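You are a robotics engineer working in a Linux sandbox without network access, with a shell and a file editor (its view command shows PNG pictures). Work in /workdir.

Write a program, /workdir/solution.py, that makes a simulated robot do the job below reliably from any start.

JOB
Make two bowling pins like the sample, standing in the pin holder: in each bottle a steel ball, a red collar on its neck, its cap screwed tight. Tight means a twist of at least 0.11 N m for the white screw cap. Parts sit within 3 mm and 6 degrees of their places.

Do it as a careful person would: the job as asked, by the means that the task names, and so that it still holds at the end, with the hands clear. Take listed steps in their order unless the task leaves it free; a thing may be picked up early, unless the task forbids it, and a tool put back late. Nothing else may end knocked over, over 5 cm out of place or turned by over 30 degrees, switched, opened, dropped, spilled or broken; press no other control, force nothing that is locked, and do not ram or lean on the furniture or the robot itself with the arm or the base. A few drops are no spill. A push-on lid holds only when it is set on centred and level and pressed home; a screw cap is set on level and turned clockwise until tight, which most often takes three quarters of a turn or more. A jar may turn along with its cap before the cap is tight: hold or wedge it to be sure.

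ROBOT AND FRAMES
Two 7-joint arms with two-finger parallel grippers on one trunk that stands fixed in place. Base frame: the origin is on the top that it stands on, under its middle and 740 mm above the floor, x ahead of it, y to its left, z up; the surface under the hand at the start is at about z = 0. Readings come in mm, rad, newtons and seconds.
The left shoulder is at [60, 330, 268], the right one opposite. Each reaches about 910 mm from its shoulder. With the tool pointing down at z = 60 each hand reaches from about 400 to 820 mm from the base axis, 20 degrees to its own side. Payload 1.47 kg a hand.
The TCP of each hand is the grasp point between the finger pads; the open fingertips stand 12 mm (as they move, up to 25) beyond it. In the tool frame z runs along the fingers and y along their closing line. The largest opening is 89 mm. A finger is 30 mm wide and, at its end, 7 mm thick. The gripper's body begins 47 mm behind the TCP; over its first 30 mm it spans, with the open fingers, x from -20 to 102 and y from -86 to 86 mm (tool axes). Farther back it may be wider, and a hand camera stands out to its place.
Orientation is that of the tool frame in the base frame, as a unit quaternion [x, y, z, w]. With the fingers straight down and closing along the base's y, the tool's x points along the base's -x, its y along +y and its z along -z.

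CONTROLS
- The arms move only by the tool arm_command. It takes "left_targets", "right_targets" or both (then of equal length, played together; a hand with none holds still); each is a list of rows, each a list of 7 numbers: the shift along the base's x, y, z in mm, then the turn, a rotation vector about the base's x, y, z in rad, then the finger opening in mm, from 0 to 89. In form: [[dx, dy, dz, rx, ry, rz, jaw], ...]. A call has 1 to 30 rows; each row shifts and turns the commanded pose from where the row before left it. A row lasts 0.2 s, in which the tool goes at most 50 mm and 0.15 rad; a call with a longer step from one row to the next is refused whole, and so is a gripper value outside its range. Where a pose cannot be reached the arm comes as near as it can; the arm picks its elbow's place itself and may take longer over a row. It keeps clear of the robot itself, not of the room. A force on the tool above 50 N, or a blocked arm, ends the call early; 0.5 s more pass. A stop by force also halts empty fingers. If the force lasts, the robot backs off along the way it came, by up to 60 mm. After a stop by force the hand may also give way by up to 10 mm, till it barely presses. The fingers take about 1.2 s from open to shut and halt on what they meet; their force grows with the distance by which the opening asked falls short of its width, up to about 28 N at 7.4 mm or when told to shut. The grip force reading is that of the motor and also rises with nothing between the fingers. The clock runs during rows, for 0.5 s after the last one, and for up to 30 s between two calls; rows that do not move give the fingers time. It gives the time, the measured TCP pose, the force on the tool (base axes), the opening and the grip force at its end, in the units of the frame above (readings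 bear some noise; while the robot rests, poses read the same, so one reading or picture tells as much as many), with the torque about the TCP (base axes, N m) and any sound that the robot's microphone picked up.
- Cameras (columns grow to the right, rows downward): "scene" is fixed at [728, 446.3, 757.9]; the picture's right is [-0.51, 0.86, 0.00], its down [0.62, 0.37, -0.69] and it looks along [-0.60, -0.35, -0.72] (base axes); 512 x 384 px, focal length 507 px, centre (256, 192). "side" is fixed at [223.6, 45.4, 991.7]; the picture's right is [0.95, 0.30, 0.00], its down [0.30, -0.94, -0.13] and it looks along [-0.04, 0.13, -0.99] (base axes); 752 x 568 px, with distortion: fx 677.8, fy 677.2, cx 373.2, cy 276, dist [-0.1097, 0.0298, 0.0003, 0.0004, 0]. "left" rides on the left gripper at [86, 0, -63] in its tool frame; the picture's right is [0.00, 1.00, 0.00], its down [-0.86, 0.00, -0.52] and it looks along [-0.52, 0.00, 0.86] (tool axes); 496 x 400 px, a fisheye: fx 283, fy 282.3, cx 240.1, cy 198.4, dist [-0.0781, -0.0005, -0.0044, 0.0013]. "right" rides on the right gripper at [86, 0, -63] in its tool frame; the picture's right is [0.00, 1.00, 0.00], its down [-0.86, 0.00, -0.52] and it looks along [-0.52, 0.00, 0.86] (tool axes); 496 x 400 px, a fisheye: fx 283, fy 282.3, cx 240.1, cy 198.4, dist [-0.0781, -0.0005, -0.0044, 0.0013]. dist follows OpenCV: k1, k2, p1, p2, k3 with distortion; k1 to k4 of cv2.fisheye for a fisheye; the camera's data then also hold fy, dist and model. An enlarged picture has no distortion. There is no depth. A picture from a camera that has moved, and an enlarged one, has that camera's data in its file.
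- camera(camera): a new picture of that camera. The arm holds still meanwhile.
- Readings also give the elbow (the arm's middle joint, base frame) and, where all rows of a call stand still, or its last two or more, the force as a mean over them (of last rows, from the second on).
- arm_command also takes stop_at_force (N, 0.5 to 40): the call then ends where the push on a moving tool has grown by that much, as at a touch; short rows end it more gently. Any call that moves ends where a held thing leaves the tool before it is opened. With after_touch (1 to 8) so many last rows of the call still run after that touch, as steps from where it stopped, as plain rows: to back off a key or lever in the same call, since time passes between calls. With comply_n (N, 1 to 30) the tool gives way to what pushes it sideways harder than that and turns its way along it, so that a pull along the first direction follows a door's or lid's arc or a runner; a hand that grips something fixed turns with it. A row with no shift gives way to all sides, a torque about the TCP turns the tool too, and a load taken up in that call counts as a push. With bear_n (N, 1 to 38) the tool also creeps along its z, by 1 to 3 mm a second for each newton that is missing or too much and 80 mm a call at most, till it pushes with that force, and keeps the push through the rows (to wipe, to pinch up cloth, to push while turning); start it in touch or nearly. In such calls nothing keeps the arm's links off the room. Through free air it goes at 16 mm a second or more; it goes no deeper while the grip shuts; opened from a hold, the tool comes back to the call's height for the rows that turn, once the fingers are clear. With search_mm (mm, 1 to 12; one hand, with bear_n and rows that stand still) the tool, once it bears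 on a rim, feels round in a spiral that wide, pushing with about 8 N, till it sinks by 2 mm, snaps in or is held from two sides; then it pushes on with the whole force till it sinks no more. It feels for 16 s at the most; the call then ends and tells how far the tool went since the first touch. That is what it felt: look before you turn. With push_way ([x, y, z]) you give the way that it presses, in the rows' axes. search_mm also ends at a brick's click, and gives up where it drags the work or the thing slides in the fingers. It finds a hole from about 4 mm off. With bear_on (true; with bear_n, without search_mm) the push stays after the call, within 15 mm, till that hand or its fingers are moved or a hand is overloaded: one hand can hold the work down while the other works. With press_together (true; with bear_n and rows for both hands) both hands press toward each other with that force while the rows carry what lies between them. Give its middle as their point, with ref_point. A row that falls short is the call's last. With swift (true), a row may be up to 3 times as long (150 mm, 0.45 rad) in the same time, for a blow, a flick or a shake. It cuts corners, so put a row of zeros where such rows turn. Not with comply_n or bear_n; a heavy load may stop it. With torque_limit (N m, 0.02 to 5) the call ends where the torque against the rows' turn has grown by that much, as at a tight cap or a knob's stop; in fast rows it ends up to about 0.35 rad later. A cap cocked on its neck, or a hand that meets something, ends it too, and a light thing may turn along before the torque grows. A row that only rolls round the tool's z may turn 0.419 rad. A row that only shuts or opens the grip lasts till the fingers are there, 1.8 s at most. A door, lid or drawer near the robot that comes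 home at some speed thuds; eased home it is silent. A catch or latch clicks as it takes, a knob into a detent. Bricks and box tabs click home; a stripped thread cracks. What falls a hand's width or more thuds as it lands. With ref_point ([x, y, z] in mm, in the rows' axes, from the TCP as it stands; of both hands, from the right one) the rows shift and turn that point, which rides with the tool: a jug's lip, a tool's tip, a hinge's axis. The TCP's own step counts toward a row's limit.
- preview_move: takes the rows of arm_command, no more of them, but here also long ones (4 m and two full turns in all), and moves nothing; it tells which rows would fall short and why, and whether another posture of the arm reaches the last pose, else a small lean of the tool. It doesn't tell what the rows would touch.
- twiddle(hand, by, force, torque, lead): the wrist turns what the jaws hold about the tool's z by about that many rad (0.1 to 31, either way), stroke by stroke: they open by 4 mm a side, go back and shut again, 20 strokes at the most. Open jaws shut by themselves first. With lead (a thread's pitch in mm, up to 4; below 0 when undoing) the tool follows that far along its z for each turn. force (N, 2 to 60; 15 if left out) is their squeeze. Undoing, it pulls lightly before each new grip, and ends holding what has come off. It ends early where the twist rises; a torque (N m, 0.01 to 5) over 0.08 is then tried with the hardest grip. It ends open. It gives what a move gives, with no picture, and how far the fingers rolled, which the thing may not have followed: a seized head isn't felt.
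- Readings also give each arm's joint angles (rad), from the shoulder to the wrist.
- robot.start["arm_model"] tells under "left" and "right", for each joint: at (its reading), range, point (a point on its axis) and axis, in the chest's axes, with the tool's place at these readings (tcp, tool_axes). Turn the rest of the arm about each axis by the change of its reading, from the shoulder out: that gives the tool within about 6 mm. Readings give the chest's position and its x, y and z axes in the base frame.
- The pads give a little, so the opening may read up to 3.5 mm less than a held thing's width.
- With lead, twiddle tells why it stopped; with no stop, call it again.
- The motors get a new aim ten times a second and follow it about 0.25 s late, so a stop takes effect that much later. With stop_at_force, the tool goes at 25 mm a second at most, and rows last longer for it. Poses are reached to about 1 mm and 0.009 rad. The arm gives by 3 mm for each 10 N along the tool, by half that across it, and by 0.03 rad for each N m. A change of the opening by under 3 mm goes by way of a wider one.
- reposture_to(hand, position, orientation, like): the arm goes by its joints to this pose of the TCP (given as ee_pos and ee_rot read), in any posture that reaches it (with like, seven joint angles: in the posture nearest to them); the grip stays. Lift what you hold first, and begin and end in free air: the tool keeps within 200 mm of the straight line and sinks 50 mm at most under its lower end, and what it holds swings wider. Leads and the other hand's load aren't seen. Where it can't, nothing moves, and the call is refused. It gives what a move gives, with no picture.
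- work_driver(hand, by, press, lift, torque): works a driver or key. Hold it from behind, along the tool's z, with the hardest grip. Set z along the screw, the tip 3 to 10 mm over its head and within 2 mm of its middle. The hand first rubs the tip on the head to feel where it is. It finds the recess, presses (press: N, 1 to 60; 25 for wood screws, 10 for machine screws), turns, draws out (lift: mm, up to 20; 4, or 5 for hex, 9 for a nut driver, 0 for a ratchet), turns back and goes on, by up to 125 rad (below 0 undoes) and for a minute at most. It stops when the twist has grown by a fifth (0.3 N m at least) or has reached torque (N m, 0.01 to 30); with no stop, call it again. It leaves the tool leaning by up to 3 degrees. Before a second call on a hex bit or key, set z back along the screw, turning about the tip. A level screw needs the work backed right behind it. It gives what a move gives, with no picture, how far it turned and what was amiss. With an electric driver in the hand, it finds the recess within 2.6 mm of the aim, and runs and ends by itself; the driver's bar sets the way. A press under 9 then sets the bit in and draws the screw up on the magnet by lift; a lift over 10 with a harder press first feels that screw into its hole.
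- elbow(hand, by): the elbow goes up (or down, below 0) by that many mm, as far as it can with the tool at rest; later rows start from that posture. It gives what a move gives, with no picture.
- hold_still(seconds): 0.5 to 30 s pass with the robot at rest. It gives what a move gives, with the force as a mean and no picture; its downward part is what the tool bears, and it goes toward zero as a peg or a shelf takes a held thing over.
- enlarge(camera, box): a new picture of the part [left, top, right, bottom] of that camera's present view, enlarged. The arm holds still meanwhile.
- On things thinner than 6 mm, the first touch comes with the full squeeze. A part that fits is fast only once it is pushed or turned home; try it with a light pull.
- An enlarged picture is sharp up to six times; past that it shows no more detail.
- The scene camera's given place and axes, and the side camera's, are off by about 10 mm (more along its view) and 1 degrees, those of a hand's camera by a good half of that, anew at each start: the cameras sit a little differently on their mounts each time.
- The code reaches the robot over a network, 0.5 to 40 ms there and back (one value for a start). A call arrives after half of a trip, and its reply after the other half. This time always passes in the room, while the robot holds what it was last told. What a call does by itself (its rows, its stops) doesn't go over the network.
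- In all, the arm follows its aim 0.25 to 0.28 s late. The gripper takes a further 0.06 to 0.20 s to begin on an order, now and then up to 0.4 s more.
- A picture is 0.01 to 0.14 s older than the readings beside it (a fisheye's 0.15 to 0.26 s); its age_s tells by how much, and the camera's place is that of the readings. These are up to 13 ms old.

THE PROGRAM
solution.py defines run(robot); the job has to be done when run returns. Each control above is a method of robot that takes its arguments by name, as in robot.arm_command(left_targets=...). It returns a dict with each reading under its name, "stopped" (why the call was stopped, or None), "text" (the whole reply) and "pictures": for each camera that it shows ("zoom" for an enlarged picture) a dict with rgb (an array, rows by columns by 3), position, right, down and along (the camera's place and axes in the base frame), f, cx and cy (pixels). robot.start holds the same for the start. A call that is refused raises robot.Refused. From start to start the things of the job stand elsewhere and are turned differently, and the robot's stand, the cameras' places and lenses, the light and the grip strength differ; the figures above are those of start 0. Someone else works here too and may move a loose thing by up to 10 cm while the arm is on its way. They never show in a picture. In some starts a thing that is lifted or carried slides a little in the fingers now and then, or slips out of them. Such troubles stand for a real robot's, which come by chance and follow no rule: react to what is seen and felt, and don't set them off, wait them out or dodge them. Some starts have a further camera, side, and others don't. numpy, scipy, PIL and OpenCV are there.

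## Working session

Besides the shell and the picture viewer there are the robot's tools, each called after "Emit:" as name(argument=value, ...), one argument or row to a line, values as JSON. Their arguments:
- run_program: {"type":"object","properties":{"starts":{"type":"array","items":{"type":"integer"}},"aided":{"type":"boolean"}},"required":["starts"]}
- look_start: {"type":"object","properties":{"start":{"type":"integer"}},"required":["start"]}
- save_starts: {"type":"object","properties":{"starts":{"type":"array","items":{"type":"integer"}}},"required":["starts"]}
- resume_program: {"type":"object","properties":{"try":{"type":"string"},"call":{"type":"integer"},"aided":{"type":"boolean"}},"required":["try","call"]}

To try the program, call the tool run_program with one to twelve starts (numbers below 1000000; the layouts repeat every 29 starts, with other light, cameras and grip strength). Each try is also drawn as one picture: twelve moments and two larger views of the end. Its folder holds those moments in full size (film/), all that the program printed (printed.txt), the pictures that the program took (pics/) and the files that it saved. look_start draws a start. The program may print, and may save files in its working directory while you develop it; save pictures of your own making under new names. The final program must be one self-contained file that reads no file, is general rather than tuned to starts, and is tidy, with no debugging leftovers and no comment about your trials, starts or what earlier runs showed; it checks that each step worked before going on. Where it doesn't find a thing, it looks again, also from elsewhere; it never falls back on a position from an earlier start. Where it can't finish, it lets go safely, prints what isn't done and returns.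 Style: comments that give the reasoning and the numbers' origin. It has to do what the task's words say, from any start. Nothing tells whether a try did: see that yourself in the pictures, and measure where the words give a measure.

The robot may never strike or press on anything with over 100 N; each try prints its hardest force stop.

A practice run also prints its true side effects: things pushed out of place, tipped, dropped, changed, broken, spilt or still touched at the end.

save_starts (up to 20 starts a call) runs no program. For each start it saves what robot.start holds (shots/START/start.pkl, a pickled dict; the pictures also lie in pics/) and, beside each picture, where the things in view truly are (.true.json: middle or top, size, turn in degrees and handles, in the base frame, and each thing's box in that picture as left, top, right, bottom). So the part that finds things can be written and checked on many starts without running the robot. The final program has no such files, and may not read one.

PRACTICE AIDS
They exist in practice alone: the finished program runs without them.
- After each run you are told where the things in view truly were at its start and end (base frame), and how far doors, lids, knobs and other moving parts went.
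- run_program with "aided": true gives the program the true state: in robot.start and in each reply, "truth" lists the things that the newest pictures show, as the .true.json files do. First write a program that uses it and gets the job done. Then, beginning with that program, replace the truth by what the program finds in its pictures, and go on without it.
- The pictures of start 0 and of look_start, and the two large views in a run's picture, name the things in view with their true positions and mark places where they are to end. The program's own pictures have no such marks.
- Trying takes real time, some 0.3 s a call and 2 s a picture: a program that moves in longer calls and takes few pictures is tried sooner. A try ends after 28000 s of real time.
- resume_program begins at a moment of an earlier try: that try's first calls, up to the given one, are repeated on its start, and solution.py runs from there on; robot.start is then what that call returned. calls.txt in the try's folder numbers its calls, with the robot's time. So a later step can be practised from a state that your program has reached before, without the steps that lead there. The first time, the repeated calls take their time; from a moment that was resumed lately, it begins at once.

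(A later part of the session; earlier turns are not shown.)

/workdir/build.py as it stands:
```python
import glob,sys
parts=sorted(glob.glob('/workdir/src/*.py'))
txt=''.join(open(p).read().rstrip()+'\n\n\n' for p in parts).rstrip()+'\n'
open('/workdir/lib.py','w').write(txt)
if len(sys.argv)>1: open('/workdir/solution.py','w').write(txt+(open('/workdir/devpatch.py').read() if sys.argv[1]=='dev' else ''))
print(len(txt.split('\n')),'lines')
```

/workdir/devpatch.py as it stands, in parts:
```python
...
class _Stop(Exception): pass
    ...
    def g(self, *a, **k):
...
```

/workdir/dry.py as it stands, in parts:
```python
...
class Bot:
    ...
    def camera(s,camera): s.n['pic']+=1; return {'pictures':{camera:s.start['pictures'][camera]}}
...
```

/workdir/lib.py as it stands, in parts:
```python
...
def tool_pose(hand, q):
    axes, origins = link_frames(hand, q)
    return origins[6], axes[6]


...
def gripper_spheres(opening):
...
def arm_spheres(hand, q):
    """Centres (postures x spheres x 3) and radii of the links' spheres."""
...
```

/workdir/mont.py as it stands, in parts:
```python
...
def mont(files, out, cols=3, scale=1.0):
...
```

```bash
cd /workdir && ls runs/085_start145013/pics | grep png | head -42 | tr '\n' ' '; sed -n 55,100p runs/085_start145013/calls.txt | tr '\n' ';'; cat mont.py | head -20
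```

```text
000_left.png 000_right.png 000_scene.png 000_side.png 005_right.png 007_right.png 010_right.png 012_right.png 014_right.png 018_left.png 020_left.png 023_left.png 027_left.png 029_left.png 033_left.png 045_zoom.png 056_zoom.png 061_left.png 072_zoom.png 086_zoom.png 090_left.png 091_zoom.png 101_zoom.png 116_zoom.png 119_left.png 120_zoom.png 131_zoom.png 145_zoom.png 150_right.png 159_zoom.png 173_zoom.png 178_left.png 189_zoom.png 202_zoom.png 208_right.png 217_zoom.png 230_zoom.png 234_right.png 243_zoom.png 256_zoom.png 261_zoom.png 273_zoom.png 55 85.1 s arm_command;56 86.7 s arm_command;57 88.0 s arm_command;58 89.7 s reposture_to;59 90.0 s enlarge;60 91.0 s arm_command;61 92.4 s arm_command;62 93.3 s arm_command;63 94.2 s arm_command;64 96.4 s arm_command;65 98.5 s arm_command;66 100.6 s arm_command;67 102.2 s arm_command;68 103.7 s arm_command;69 104.9 s arm_command;70 105.2 s enlarge;71 107.4 s arm_command;72 108.7 s reposture_to;73 109.0 s camera;74 109.3 s enlarge;75 109.4 s preview_move;76 110.5 s arm_command;77 113.5 s arm_command;78 114.4 s arm_command;79 115.7 s arm_command;80 117.1 s arm_command;81 118.4 s arm_command;82 120.4 s reposture_to;83 120.7 s enlarge;84 121.7 s arm_command;85 123.1 s arm_command;86 124.0 s arm_command;87 124.9 s arm_command;88 127.1 s arm_command;89 130.6 s arm_command;90 132.1 s arm_command;91 133.1 s arm_command;92 134.6 s arm_command;93 135.7 s arm_command;94 139.0 s reposture_to;95 139.3 s enlarge;96 141.2 s arm_command;97 144.6 s reposture_to;98 144.9 s camera;99 145.3 s enlarge;100 145.3 s preview_move;import cv2, sys, numpy as np
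def mont(files, out, cols=3, scale=1.0):
    ims=[cv2.imread(f) if isinstance(f,str) else f for f in files]
    h=max(i.shape[0] for i in ims); w=max(i.shape[1] for i in ims)
    rows=(len(ims)+cols-1)//cols
    M=np.zeros((rows*h,cols*w,3),np.uint8)
    for k,i in enumerate(ims):
        M[k//cols*h:k//cols*h+i.shape[0],k%cols*w:k%cols*w+i.shape[1]]=i
    if scale!=1: M=cv2.resize(M,None,fx=scale,fy=scale,interpolation=cv2.INTER_AREA if scale<1 else cv2.INTER_CUBIC)
    cv2.imwrite(out,M)
if __name__=='__main__':
    mont(sys.argv[4:],sys.argv[1],int(sys.argv[2]),float(sys.argv[3]))
```

```bash
cd /workdir && python3 - <<'E'
import cv2,mont
d='runs/085_start145013/'
fs=['film/02_62s.png','film/03_85s.png','film/04_109s.png','film/05_139s.png','film/06_185s.png','film/07_231s.png','film/08_290s.png','film/11_572s.png']
import glob
fs=sorted(glob.glob(d+'film/*.png'))
ims=[]
for f in fs:
    im=cv2.imread(f); h,w=im.shape[:2]
    c=cv2.resize(im[int(.38*h):int(.88*h),int(.15*w):int(.6*w)],(300,250)); cv2.putText(c,f.split('_')[-1][:-4],(3,16),0,0.6,(0,255,0),2); ims.append(c)
mont.mont(ims,'v/m.png',4)
E
grep -n -E "camera|enlarge" runs/085_start145013/calls.txt | cut -d: -f2 | tr '\n' ';'
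```

```text
4 5.9 s camera;6 8.8 s camera;8 11.4 s camera;10 12.9 s camera;12 16.1 s camera;15 21.8 s camera;17 24.1 s camera;19 25.8 s camera;22 29.9 s camera;24 32.2 s camera;27 46.5 s camera;37 59.9 s enlarge;46 71.7 s enlarge;50 77.7 s camera;59 90.0 s enlarge;70 105.2 s enlarge;73 109.0 s camera;74 109.3 s enlarge;83 120.7 s enlarge;95 139.3 s enlarge;98 144.9 s camera;99 145.3 s enlarge;108 156.8 s enlarge;120 175.6 s enlarge;124 185.4 s camera;132 195.7 s enlarge;145 211.9 s enlarge;149 219.7 s camera;159 233.3 s enlarge;171 249.0 s enlarge;176 258.1 s camera;185 269.9 s enlarge;197 285.2 s enlarge;200 290.2 s camera;209 301.7 s enlarge;221 316.2 s enlarge;225 326.6 s enlarge;237 342.9 s enlarge;273 415.7 s enlarge;276 422.2 s enlarge;281 436.0 s camera;283 437.8 s camera;285 441.4 s camera;287 444.2 s camera;289 450.9 s camera;292 456.9 s camera;294 459.2 s camera;296 463.1 s camera;298 464.9 s camera;300 467.0 s camera;304 478.9 s enlarge;311 490.7 s enlarge;348 561.6 s enlarge;
```

View /workdir/v/m.png

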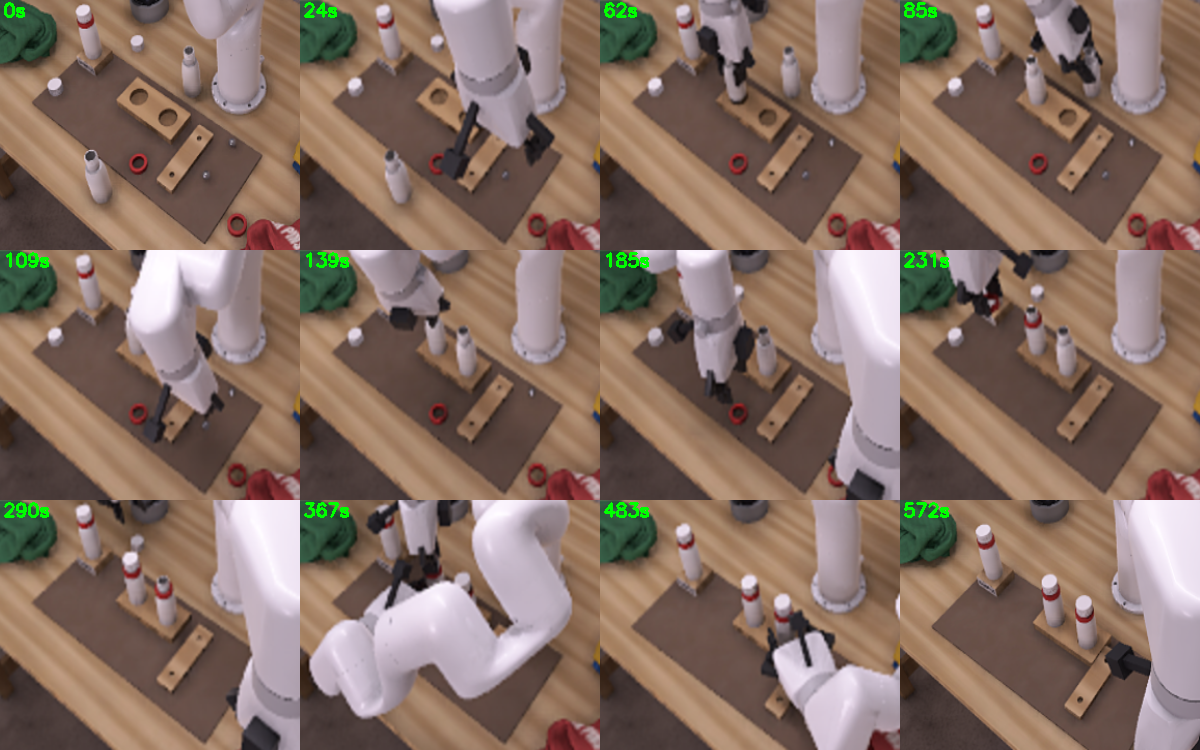

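```bash
cd /workdir && sed -n 268,280p runs/085_start145013/calls.txt | tr '\n' ';'; ls runs/085_start145013/pics | grep png | tail -17 | tr '\n' ' '; cp solution.py solution_085.py; python3 build.py dev; cat devpatch.py | head -70
```

```text
268 410.9 s reposture_to;269 411.8 s arm_command;270 413.0 s arm_command;271 414.5 s arm_command;272 415.4 s arm_command;273 415.7 s enlarge;274 417.0 s arm_command;275 421.9 s reposture_to;276 422.2 s enlarge;277 427.0 s arm_command;278 429.8 s reposture_to;279 433.6 s reposture_to;280 435.7 s reposture_to;261_zoom.png 273_zoom.png 313_zoom.png 316_zoom.png 322_right.png 324_right.png 326_right.png 328_right.png 330_right.png 334_left.png 336_left.png 338_left.png 340_left.png 342_left.png 346_zoom.png 354_zoom.png 393_zoom.png 1954 lines


# ================= development logging
import pickle as _pk, copy as _cp, traceback as _tb, os as _os
np.set_printoptions(precision=1, suppress=True, linewidth=200)
_LOG = open('log.txt', 'w'); _T0 = time.time(); _S = dict(rig=None, n=0, truth=None, calls=0, views={})
def _log(*a):
    print('%4.0f %4.0f #%d' % (time.time() - _T0, _S['rig'].last['t'] if _S['rig'] else 0, _S['calls']), *a, file=_LOG, flush=True)
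class _Stop(Exception): pass
_MAX = 650; _Q = []
_run = run
def run(robot):
    try: _run(robot)
    except _Stop: print('stopped by hand')
    _log('END')
_call = Rig.call
def _dcall(self, name, **k):
    _S['rig'] = self; _S['calls'] += 1
    if _os.path.exists('/workdir/STOP') or _os.path.exists('STOP') or _S['calls'] > _MAX: raise _Stop()
    try:
        r = _call(self, name, **k)
    except self.robot.Refused as e:
        _log('   REFUSED', name, str(e)[:200], np.round(k.get('like', 0), 2), 'from', self.joints(k.get('hand', 'left'))); raise
    except Setback:
        _log('   LOST', self.last['stopped'], self.last['text'][-300:]); raise
    if r.get('truth'): _S['truth'] = r['truth']
    if 'left_ee_pos' in r:
        _Q.append(dict(n=_S['calls'], name=name, args=k, truth=r.get('truth'), **{a: b for a, b in r.items() if a not in ('pictures', 'truth')})); _pk.dump(_Q, open('readings.pkl', 'wb'))
    if name == 'preview_move' and 'short' in r['text']: _log('   PREVIEW', r['text'][:140])
    if name in ('camera', 'enlarge', 'preview_move', 'hold_still'): return r
    h = k.get('hand') or ('left' if 'left_targets' in k else 'right')
    extra = [l[:160] for l in r['text'].split('\n') if l and not l.startswith(('left_', 'right_', 'chest', 't:', 'stops so', 'hardest')) and 'joints allow' not in l]
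    rows = k.get(h + '_targets', [])
    _log('     ', name[:3], h[0], len(rows), {a: b for a, b in k.items() if a in ('bear_n', 'stop_at_force', 'torque_limit')} or '', r[h + '_ee_pos'], 'F', r.get(h + '_mean force', r[h + '_force']),
         'Tz', r['left_ft_torque'][2], r['right_ft_torque'][2], 'w', r[h + '_gripper_width'], 'q7', r[h + '_joint angles'][6], r['stopped'] or '', extra or '')
    return r
Rig.call = _dcall
_view = Rig.view
def _dview(self, hand, picture):
    v = _view(self, hand, picture); _S['n'] += 1; v.n = _S['n']; v.truth = _S['truth']; v.hand = hand; v.tool = self.pose(hand)
    _os.makedirs('views', exist_ok=True)
    _pk.dump(dict(pic=picture, hand=hand, robot=v.robot, tool=v.tool, truth=v.truth, fix=v.lens.fix, wood=v.lens.wood, width=self.width(hand)), open('views/%03d.pkl' % v.n, 'wb'))
    return v
Rig.view = _dview
_fit = fit; _FITS = []
def _d(t, top=True): return dict(kind=t.kind, pos=t.pos.copy(), axes=t.axes.copy(), behind=[_d(b, False) for b in t.behind if not b.behind or b.kind == 'holder'] if t.kind != 'holder' or top else [])
def fit(views, things, freedoms, reaches, lenses=()):
    before = [_d(t) for t in things]
    r = _fit(views, things, freedoms, reaches, lenses)
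    if len(views) == 1:
        t, v = things[0], views[0]
        T = [x for x in (v.truth or []) if x['name'].split()[-1] == t.kind]
        T = min(T, key=lambda x: np.linalg.norm(t.pos - x['centre'])) if T else None
        import sys as _sys
        who = '<'.join([n for n in (_sys._getframe(1).f_code.co_name, _sys._getframe(2).f_code.co_name, _sys._getframe(3).f_code.co_name) if n != 'best_fit'][:2])
        _log('   fit', who, 'v%d' % v.n, t.kind, '%.2f/%d' % r, t.pos, 'moved', t.pos - before[0]['pos'], 'tilt %.1f' % np.degrees(np.arccos(min(1, t.axes[2, 2]))), ('true', T['centre'], T['tilt']) if T else '')
        _FITS.append(dict(n=v.n, who=who, before=before[0], after=_d(t), free=freedoms[0], result=r)); _pk.dump(_FITS, open('fits.pkl', 'wb'))
    return r
def _wrap(cls, name):
    f = getattr(cls, name)
    def g(self, *a, **k):
        _log(name, *[x if isinstance(x, (str, int, float)) else (x.kind, x.pos.round().tolist()) if isinstance(x, Thing) else 'pin%d:%d' % (x.side, x.done) if isinstance(x, Pin)
                     else '%s lean %.0f open %.0f cost %.1f %s %s' % (x.hand, np.degrees(x.grip.lean), x.grip.opening, x.grip.cost, x.part.kind, x.part.pos.round()) if isinstance(x, Taking) else (x.hand, len(x.carry), x.yaws) if isinstance(x, Screwing) else '' for x in a])
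        try: r = f(self, *a, **k)
        except Setback as e:
            _log('SETBACK in', name, e); raise
        if name == 'survey':
            _log(' found', [(p.kind[:3], p.pos.round().tolist(), round(np.degrees(p.tilt))) for p in self.table.loose], [p.done for p in self.table.pins], self.table.holder.pos)
        return r
    setattr(cls, name, g)
```

Emit:
run_program(
  starts=[145013,145025],
  aided=true,
)

```text
start 145013: the program ran to its end; ended at 534 s after 337 calls; force stops 0; side effects: none; picture: runs/086_start145013/film.png
truly, at the start (base frame, mm): empty white bottle middle [125.0, 244.0, 56.0], turned -2.0 degrees; steel ball middle [180.0, 396.0, 14.0], turned -6.0 degrees; red collar middle [325.0, 261.0, 11.0], turned -86.0 degrees; empty white bottle middle [405.0, 236.0, 56.0], turned -67.0 degrees; steel ball middle [265.0, 391.0, 14.0], turned 143.0 degrees; red collar middle [300.0, 492.0, 5.0], turned 9.0 degrees; white screw cap middle [307.0, -15.0, 16.0], turned 66.0 degrees; white screw cap middle [108.0, 56.0, 10.0], turned -124.0 degrees; folded t-shirt middle [39.0, 600.0, 31.0], turned 91.0 degrees; folded t-shirt middle [40.0, 608.0, 10.0], turned 89.0 degrees; pin work board middle [260.0, 210.0, 73.0], turned 90.0 degrees; red t-shirt middle [298.0, 630.0, 22.0]; green long-sleeved shirt middle [269.0, -201.0, 26.0]; pin holder middle [220.0, 210.0, 15.0], turned 90.0 degrees
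truly, at the end (base frame, mm): empty white bottle middle [221.0, 253.0, 68.0], turned 68.0 degrees; steel ball middle [221.0, 253.0, 24.0], turned -47.0 degrees; red collar middle [220.0, 169.0, 101.0], turned -62.0 degrees; empty white bottle middle [220.0, 168.0, 68.0], turned -80.0 degrees; steel ball middle [220.0, 168.0, 24.0], turned -133.0 degrees; red collar middle [221.0, 254.0, 101.0], turned -82.0 degrees; white screw cap middle [220.0, 168.0, 118.0], turned -77.0 degrees; white screw cap middle [221.0, 253.0, 118.0], turned 50.0 degrees; red t-shirt middle [298.0, 630.0, 22.0]; green long-sleeved shirt middle [269.0, -201.0, 26.0]
Both pins are made.

start 145025: the program ran to its end; ended at 504 s after 328 calls; force stops 0; side effects: none; picture: runs/086_start145025/film.png
truly, at the start (base frame, mm): empty white bottle middle [399.0, -32.0, 56.0], turned -49.0 degrees; steel ball middle [377.0, 277.0, 8.0], turned -126.0 degrees; red collar middle [113.0, 230.0, 5.0], turned 71.0 degrees; empty white bottle middle [136.0, -44.0, 56.0], turned 14.0 degrees; steel ball middle [395.0, 76.0, 8.0], turned -104.0 degrees; red collar middle [344.0, 99.0, 11.0], turned -97.0 degrees; white screw cap middle [256.0, 278.0, 16.0], turned -14.0 degrees; white screw cap middle [149.0, 85.0, 13.0], turned 60.0 degrees; red t-shirt middle [298.0, 530.0, 22.0]; pin work board middle [260.0, 110.0, 73.0], turned 90.0 degrees; pin holder middle [220.0, 110.0, 15.0], turned 90.0 degrees
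truly, at the end (base frame, mm): empty white bottle middle [219.0, 153.0, 68.0], turned -38.0 degrees; steel ball middle [219.0, 153.0, 24.0], turned 150.0 degrees; red collar middle [220.0, 154.0, 101.0], turned 83.0 degrees; empty white bottle middle [220.0, 68.0, 68.0], turned 43.0 degrees; steel ball middle [220.0, 68.0, 24.0], turned -124.0 degrees; red collar middle [221.0, 67.0, 101.0], turned -66.0 degrees; white screw cap middle [219.0, 153.0, 118.0], turned 145.0 degrees; white screw cap middle [220.0, 68.0, 118.0], turned -162.0 degrees; red t-shirt middle [298.0, 530.0, 22.0]; green long-sleeved shirt middle [269.0, -301.0, 26.0]
Both pins are made.
```

```bash
cd /workdir && cat > solution.py <<'E'
def run(robot):
    s=robot.start
    for k in s:
        if 'ee_pos' in k or 'joint' in k or k.endswith('_force') or k in ('t','stopped') or 'width' in k: print(k,s[k])
    print([l for l in s['text'].split('\n') if 'heard' in l])
    r=robot.camera(camera='scene')
    print([(t['name'],t['centre']) for t in r['truth'] if 'shirt' not in t['name']])
E
python3 - <<'E'
import mont
mont.mont(['runs/085_start145013/pics/313_zoom.png','runs/085_start145013/pics/316_zoom.png'],'v/m.png',2,0.7)
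E
```

```text
(no output)
```

Emit:
resume_program(
  try="085_start145013",
  call=274,
  aided=true,
)

```text
start 145013: the program ran to its end; ended at 417 s after 1 calls; force stops 0; side effects: none; picture: runs/087_start145013/film.png
truly, at the start (base frame, mm): empty white bottle middle [125.0, 244.0, 56.0], turned -2.0 degrees; steel ball middle [180.0, 396.0, 14.0], turned -6.0 degrees; red collar middle [325.0, 261.0, 11.0], turned -86.0 degrees; empty white bottle middle [405.0, 236.0, 56.0], turned -67.0 degrees; steel ball middle [265.0, 391.0, 14.0], turned 143.0 degrees; red collar middle [300.0, 492.0, 5.0], turned 9.0 degrees; white screw cap middle [307.0, -15.0, 16.0], turned 66.0 degrees; white screw cap middle [108.0, 56.0, 10.0], turned -124.0 degrees; folded t-shirt middle [39.0, 600.0, 31.0], turned 91.0 degrees; folded t-shirt middle [40.0, 608.0, 10.0], turned 89.0 degrees; pin work board middle [260.0, 210.0, 73.0], turned 90.0 degrees; red t-shirt middle [298.0, 630.0, 22.0]; green long-sleeved shirt middle [269.0, -201.0, 26.0]; pin holder middle [220.0, 210.0, 15.0], turned 90.0 degrees
truly, at the end (base frame, mm): empty white bottle middle [220.0, 255.0, 68.0], turned 71.0 degrees; steel ball middle [220.0, 255.0, 24.0], turned 27.0 degrees; red collar middle [222.0, 168.0, 101.0], turned -74.0 degrees; empty white bottle middle [221.0, 168.0, 68.0], turned -85.0 degrees; steel ball middle [221.0, 168.0, 24.0], turned 86.0 degrees; red collar middle [221.0, 255.0, 101.0], turned 21.0 degrees; white screw cap middle [221.0, 168.0, 118.0], turned -78.0 degrees; white screw cap middle [220.0, 255.0, 122.0], turned -135.0 degrees; pin work board middle [260.0, 210.0, 73.0], turned 90.0 degrees; pin holder middle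 [220.0, 211.0, 15.0], turned 91.0 degrees; green long-sleeved shirt middle [269.0, -201.0, 26.0]
stopped None
t 417.0
left_ee_pos [292.3, 167.9, 98.4]
left_force [0.2, -0.2, -0.5]
left_gripper_width 61.4
left_gripper_force 0.1
left_joint angles [-0.586, 1.098, 1.028, 1.887, -0.133, 1.848, -2.32]
right_ee_pos [417.8, -383.0, 330.3]
right_force [0.1, 0.3, -0.1]
right_gripper_width 42.7
right_gripper_force 0.1
right_joint angles [-0.154, -0.398, 0.003, 2.138, 0.005, 1.4, 1.314]
left joints allow a turn about the tool's z of [1.396, -6.283]
[]
[('empty white bottle', [220.0, 255.0, 68.0]), ('steel ball', [220.0, 255.0, 24.0]), ('red collar', [222.0, 168.0, 101.0]), ('empty white bottle', [221.0, 168.0, 68.0]), ('steel ball', [221.0, 168.0, 24.0]), ('red collar', [221.0, 255.0, 101.0]), ('white screw cap', [221.0, 168.0, 118.0]), ('white screw cap', [220.0, 255.0, 122.0]), ('pin work board', [260.0, 210.0, 73.0]), ('pin holder', [220.0, 211.0, 15.0])]
```

Emit:
resume_program(
  try="085_start145013",
  call=275,
  aided=true,
)

```text
start 145013: the program ran to its end; ended at 421 s after 1 calls; force stops 0; side effects: none; picture: runs/088_start145013/film.png
truly, at the start (base frame, mm): empty white bottle middle [125.0, 244.0, 56.0], turned -2.0 degrees; steel ball middle [180.0, 396.0, 14.0], turned -6.0 degrees; red collar middle [325.0, 261.0, 11.0], turned -86.0 degrees; empty white bottle middle [405.0, 236.0, 56.0], turned -67.0 degrees; steel ball middle [265.0, 391.0, 14.0], turned 143.0 degrees; red collar middle [300.0, 492.0, 5.0], turned 9.0 degrees; white screw cap middle [307.0, -15.0, 16.0], turned 66.0 degrees; white screw cap middle [108.0, 56.0, 10.0], turned -124.0 degrees; folded t-shirt middle [39.0, 600.0, 31.0], turned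 91.0 degrees; folded t-shirt middle [40.0, 608.0, 10.0], turned 89.0 degrees; pin work board middle [260.0, 210.0, 73.0], turned 90.0 degrees; red t-shirt middle [298.0, 630.0, 22.0]; green long-sleeved shirt middle [269.0, -201.0, 26.0]; pin holder middle [220.0, 210.0, 15.0], turned 90.0 degrees
truly, at the end (base frame, mm): empty white bottle middle [220.0, 255.0, 68.0], turned 71.0 degrees; red collar middle [222.0, 168.0, 101.0], turned -74.0 degrees; empty white bottle middle [221.0, 168.0, 68.0], turned -85.0 degrees; red collar middle [221.0, 255.0, 101.0], turned 21.0 degrees; white screw cap middle [221.0, 168.0, 118.0], turned -78.0 degrees; white screw cap middle [220.0, 255.0, 122.0], turned -135.0 degrees; pin holder middle [220.0, 211.0, 15.0], turned 91.0 degrees; pin work board middle [260.0, 210.0, 73.0], turned 90.0 degrees; red t-shirt middle [298.0, 630.0, 22.0]; green long-sleeved shirt middle [269.0, -201.0, 26.0]; folded t-shirt middle [39.0, 600.0, 31.0], turned 91.0 degrees; folded t-shirt middle [40.0, 608.0, 10.0], turned 89.0 degrees
stopped None
t 421.0
left_ee_pos [288.5, 271.0, 98.2]
left_force [0.2, -0.2, -0.6]
left_gripper_width 61.7
left_gripper_force 0.0
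left_joint angles [1.932, -1.559, -1.81, 2.005, -0.445, 1.998, -1.925]
right_ee_pos [417.8, -383.0, 330.3]
right_force [-1.0, -0.4, 0.0]
right_gripper_width 42.9
right_gripper_force 0.1
right_joint angles [-0.154, -0.4, 0.003, 2.14, 0.005, 1.4, 1.314]
[]
[('empty white bottle', [220.0, 255.0, 68.0]), ('red collar', [222.0, 168.0, 101.0]), ('empty white bottle', [221.0, 168.0, 68.0]), ('red collar', [221.0, 255.0, 101.0]), ('white screw cap', [221.0, 168.0, 118.0]), ('white screw cap', [220.0, 255.0, 122.0]), ('pin holder', [220.0, 211.0, 15.0]), ('pin work board', [260.0, 210.0, 73.0])]
```

View /workdir/v/m.png

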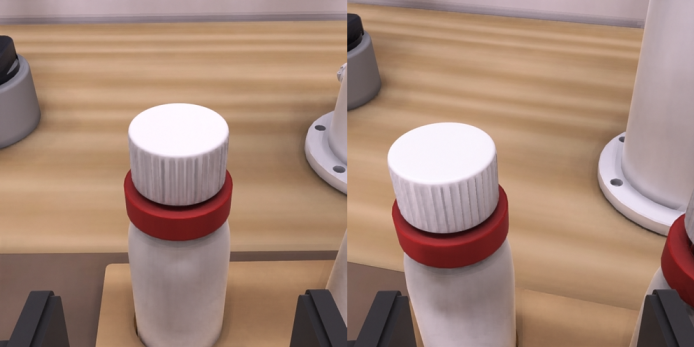

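```bash
cd /workdir && cp solution_085.py solution.py && python3 build.py >/dev/null && cat > t99.py <<'E'
from lib import *
np.set_printoptions(precision=1,suppress=True,linewidth=160)
a=np.array([-0.586, 1.098, 1.028, 1.887, -0.133, 1.848, -2.32]); b=np.array([1.932, -1.559, -1.81, 2.005, -0.445, 1.998, -1.925])
pins=np.array([[221,168,z] for z in range(10,130,5)]+[[220,255,z] for z in range(10,130,5)],float)
for s in np.linspace(0,1,14):
    q=a+(b-a)*s; pos,ax=tool_pose('left',q); g=gripper_spheres(62); G=g[:,:3]@ax.T+pos
    c,r=arm_spheres('left',q)
    print('%.2f'%s,pos,ax[:,2],'tool gap %.0f'%((cdist(G,pins)-g[:,3:]).min()-21),'arm gap %.0f'%((cdist(c[0],pins)-r[:,None]).min()-21),'lowest %.0f'%(G[:,2]-g[:,3]).min())
E
python3 t99.py; cmp solution.py solution_085.py; cat src/b_arm.py | sed -n 175,307p
```

```text
0.00 [292.1 168.4  98.1] [-1.   0.  -0.2] tool gap 38 arm gap 92 lowest 56
0.08 [294.9 204.4  80.8] [-0.9  0.2 -0.3] tool gap 27 arm gap 92 lowest 48
0.15 [315.2 240.   94.6] [-0.9  0.3 -0.4] tool gap 54 arm gap 92 lowest 58
0.23 [341.4 266.3 135.5] [-0.8  0.4 -0.5] tool gap 78 arm gap 92 lowest 94
0.31 [361.4 283.  194.5] [-0.7  0.4 -0.6] tool gap 110 arm gap 92 lowest 152
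0.38 [368.3 296.2 259.2] [-0.6  0.4 -0.7] tool gap 151 arm gap 92 lowest 218
0.46 [362.7 313.1 316.4] [-0.5  0.4 -0.8] tool gap 193 arm gap 92 lowest 278
0.54 [351.4 337.2 354.5] [-0.4  0.3 -0.9] tool gap 225 arm gap 92 lowest 320
0.62 [342.9 365.2 365.4] [-0.3  0.1 -0.9] tool gap 241 arm gap 92 lowest 334
0.69 [342.4 387.6 346.7] [-0.3 -0.1 -0.9] tool gap 237 arm gap 92 lowest 318
0.77 [347.8 393.  301.1] [-0.4 -0.3 -0.9] tool gap 211 arm gap 92 lowest 275
0.85 [349.6 373.3 236.7] [-0.6 -0.4 -0.7] tool gap 163 arm gap 92 lowest 213
0.92 [333.9 329.  164.7] [-0.8 -0.4 -0.5] tool gap 98 arm gap 92 lowest 143
1.00 [288.6 270.8  97.6] [-0.9 -0.3 -0.2] tool gap 36 arm gap 92 lowest 56

class Space:
    """What one arm has to keep clear of: the things on the table, the walls, the post,
    the other arm and its own base. `tool` holds the spheres of its gripper and load."""

    def __init__(self, hand, tool, blocks, spheres, walls):
        self.hand, self.tool, self.walls = hand, tool, walls
        table_top, post_foot = block((0, 0), 0, half=(3000, 3000)), block((0, 0), 55, 50)
        self.blocks = np.array([table_top, post_foot] + list(blocks))
        self.spheres = np.vstack([POST, spheres])

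    def distance(self, points, wider=0.0):
        (back, left), flat = self.walls, points.reshape(-1, 3).astype(np.float32)
        return np.minimum.reduce([block_distance(flat, self.blocks + wider * np.eye(8)[6]),
                                  sphere_distance(flat, self.spheres) - wider,
                                  flat[:, 0] - back, left - flat[:, 1]]).reshape(points.shape[:-1])

    def tool_gaps(self, pos, axes, wider=0.0):
        """The least room round the tool at one pose or many, were all things `wider`."""
        centres = self.tool[:, :3] @ np.swapaxes(axes, -1, -2) + np.asarray(pos)[..., None, :]
        from_zone = sphere_distance(centres.reshape(-1, 3), KEEP_OUT).reshape(centres.shape[:-1])
        barred = from_zone < 1.4 * wider + self.tool[:, 3] / 4
        return np.where(barred, -1.0, self.distance(centres, wider) - self.tool[:, 3]).min(-1)

    def gaps(self, q):
        """For each posture: the least room round the links, round the tool, and within the arm."""
        q = np.atleast_2d(q)
        centres, radii = arm_spheres(self.hand, q)
        moving = LINK_OF > 0
        links = (self.distance(centres[:, moving]) - radii[moving]).min(1)
        pos, axes = tool_pose(self.hand, q)
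        tool = self.tool[:, :3] @ axes.transpose(0, 2, 1) + pos[:, None]

        def between(a, ra, b, rb):
            square = (a * a).sum(2)[:, :, None] + (b * b).sum(2)[:, None] - 2 * a @ b.transpose(0, 2, 1)
            return (np.sqrt(abs(square)) - ra[:, None] - rb).min((1, 2))
        base, wrist, upper = LINK_OF <= 2, LINK_OF >= 4, LINK_OF <= 3
        own = np.minimum(between(centres[:, wrist], radii[wrist], centres[:, base], radii[base]),
                         between(tool, self.tool[:, 3], centres[:, upper], radii[upper]))
        return np.stack([links, self.tool_gaps(pos, axes), own], 1)


# Room kept by links, tool and within the arm while it travels by its joints. It covers the
# traced shapes' errors and that the joints do not move quite in step.
TRAVEL_ROOM = np.array([22.0, 18.0, 30.0])
ROW_ROOM = np.array([10.0, 0.0, 20.0])  # the same for short, straight moves
JOINT_LEVER = np.array([550, 550, 350, 500, 300, 280, 110])  # mm swept per rad, at most


def leg_is_free(space, a, b, room):
    steps = int(np.linalg.norm((b - a) * JOINT_LEVER) / 18) + 2
    q = np.linspace(a, b, steps)
    return all((space.gaps(part) >= room).all() for part in (q[2::4], np.delete(q, np.s_[2::4], 0)) if len(part))


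def plan_route(space, start, goal, refused):
    """Postures to pass on the way to the goal: the shortest way through a set of tidy postures,
    with each leg checked only once the search comes to use it. `refused` lists legs to avoid."""
    hand = space.hand
    nodes = [start, goal]
    for end in (start, goal):
        pos, axes = tool_pose(hand, end)
        outward = unit((pos - SHOULDER[hand]) * [1, 1, 0])
        for shift in (70 * UP, 170 * UP, 90 * outward, 110 * (UP + outward), 120 * UP - 90 * outward):
            nodes.append(nearest_posture(hand, pos + shift, axes, end))
    for bearing in np.radians(np.arange(-60, 91, 25)) * (1 if hand == 'left' else -1) + (0 if hand == 'left' else 0.4):
        for reach, height in ((300, 230), (430, 230), (330, 380), (520, 300)):
            nodes += [plain_posture(hand, bearing, reach, height, roll) for roll in {start[6], goal[6]}]
    nodes = np.array([q for q in nodes if q is not None])
    gaps = space.gaps(nodes)
    usable = (gaps >= TRAVEL_ROOM).all(1)
    usable[:2] = True
    nodes, gaps = nodes[usable], gaps[usable]
    # A leg that begins or ends in a tight spot only must not get tighter.
    room = np.minimum(TRAVEL_ROOM, gaps - 1.5)
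    length = cdist(nodes * JOINT_LEVER, nodes * JOINT_LEVER) + 250
    for leg in refused:
        length[np.ix_(*(abs(nodes - end)[:, :6].max(1) < 0.3 for end in leg))] += 5000
    queue, came_from = [(0.0, 0.0, 0, 0)], {}
    for _ in range(400):
        while queue and queue[0][2] in came_from:
            heapq.heappop(queue)
        if not queue:
            break
        _, cost, node, parent = heapq.heappop(queue)
        if node and not leg_is_free(space, nodes[parent], nodes[node], np.minimum(room[parent], room[node])):
            continue
        came_from[node] = parent
        if node == 1:
            route = []
            while node:
                route.insert(0, nodes[node])
                node = came_from[node]
            return route
        for nxt in range(len(nodes)):
            if nxt not in came_from:
                so_far = cost + length[node, nxt]
                heapq.heappush(queue, (so_far + (nxt != 1) * length[nxt, 1], so_far, nxt, node))
    return None


def awkwardness(q):
    """Cost of a posture: twisted upper arm or forearm, a reversed shoulder, joints near their ends."""
    near_end = np.maximum(0, 0.5 - np.minimum(q - JOINT_LOW, JOINT_HIGH - q)).sum(-1)
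    reversed_by = np.maximum(0, abs(q[..., 0]) - 1.9)
    return 0.8 * abs(q[..., 2]) + 0.6 * abs(q[..., 4]) + 2 * reversed_by + 2 * near_end


def best_posture(space, poses, like=None):
    """The best posture at the first of `poses`, where the arm arrives by its joints and from
    where rows reach the others. Gives its cost and the postures at all the poses, or None."""
    hand = space.hand
    q = postures(hand, *poses[0]) if space.tool_gaps(*poses[0]) >= TRAVEL_ROOM[1] else []
    if not len(q):
        return None
    cost = awkwardness(q) + (0 if like is None else 0.12 * abs(q - like).sum(1))
    order = np.argsort(cost)
    order = np.r_[order[:12:3], order[12::max(1, len(order) // 24)]]
    q, cost = q[order], cost[order]
    gaps = space.gaps(q)
    cost = cost + np.maximum(0, 50 - gaps[:, 0]) / 25 + np.maximum(0, 35 - gaps[:, 2]) / 25
    fits = (gaps >= TRAVEL_ROOM).all(1)
    for i in np.argsort(np.where(fits, cost, np.inf))[:min(4, fits.sum())]:
        found = [q[i]]
        for pose in poses[1:]:
            found.append(nearest_posture(hand, *pose, found[-1]))
            if found[-1] is None or (space.gaps(found[-1]) < ROW_ROOM).any():
                break
        else:
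            return float(cost[i]), found
    return None
```

```bash
cd /workdir && python3 - <<'E'
import cv2,glob,mont,numpy as np
fs=sorted(glob.glob('runs/085_start145013/film/*.png')); a,b=cv2.imread(fs[0]),cv2.imread(fs[-1])
c=lambda im: cv2.resize(im[130:350,10:300],None,fx=1.5,fy=1.5)
top=np.hstack([c(a),c(b),c(cv2.addWeighted(a,.5,b,.5,0))])
fs=sorted(glob.glob('runs/085_start145025/film/*.png'))
low=np.hstack([cv2.resize(cv2.imread(fs[k])[130:350,110:400],None,fx=1.5,fy=1.5) for k in (0,7,11)])
cv2.imwrite('v/m.png',np.vstack([top,low]))
E
```

```text
(no output)
```

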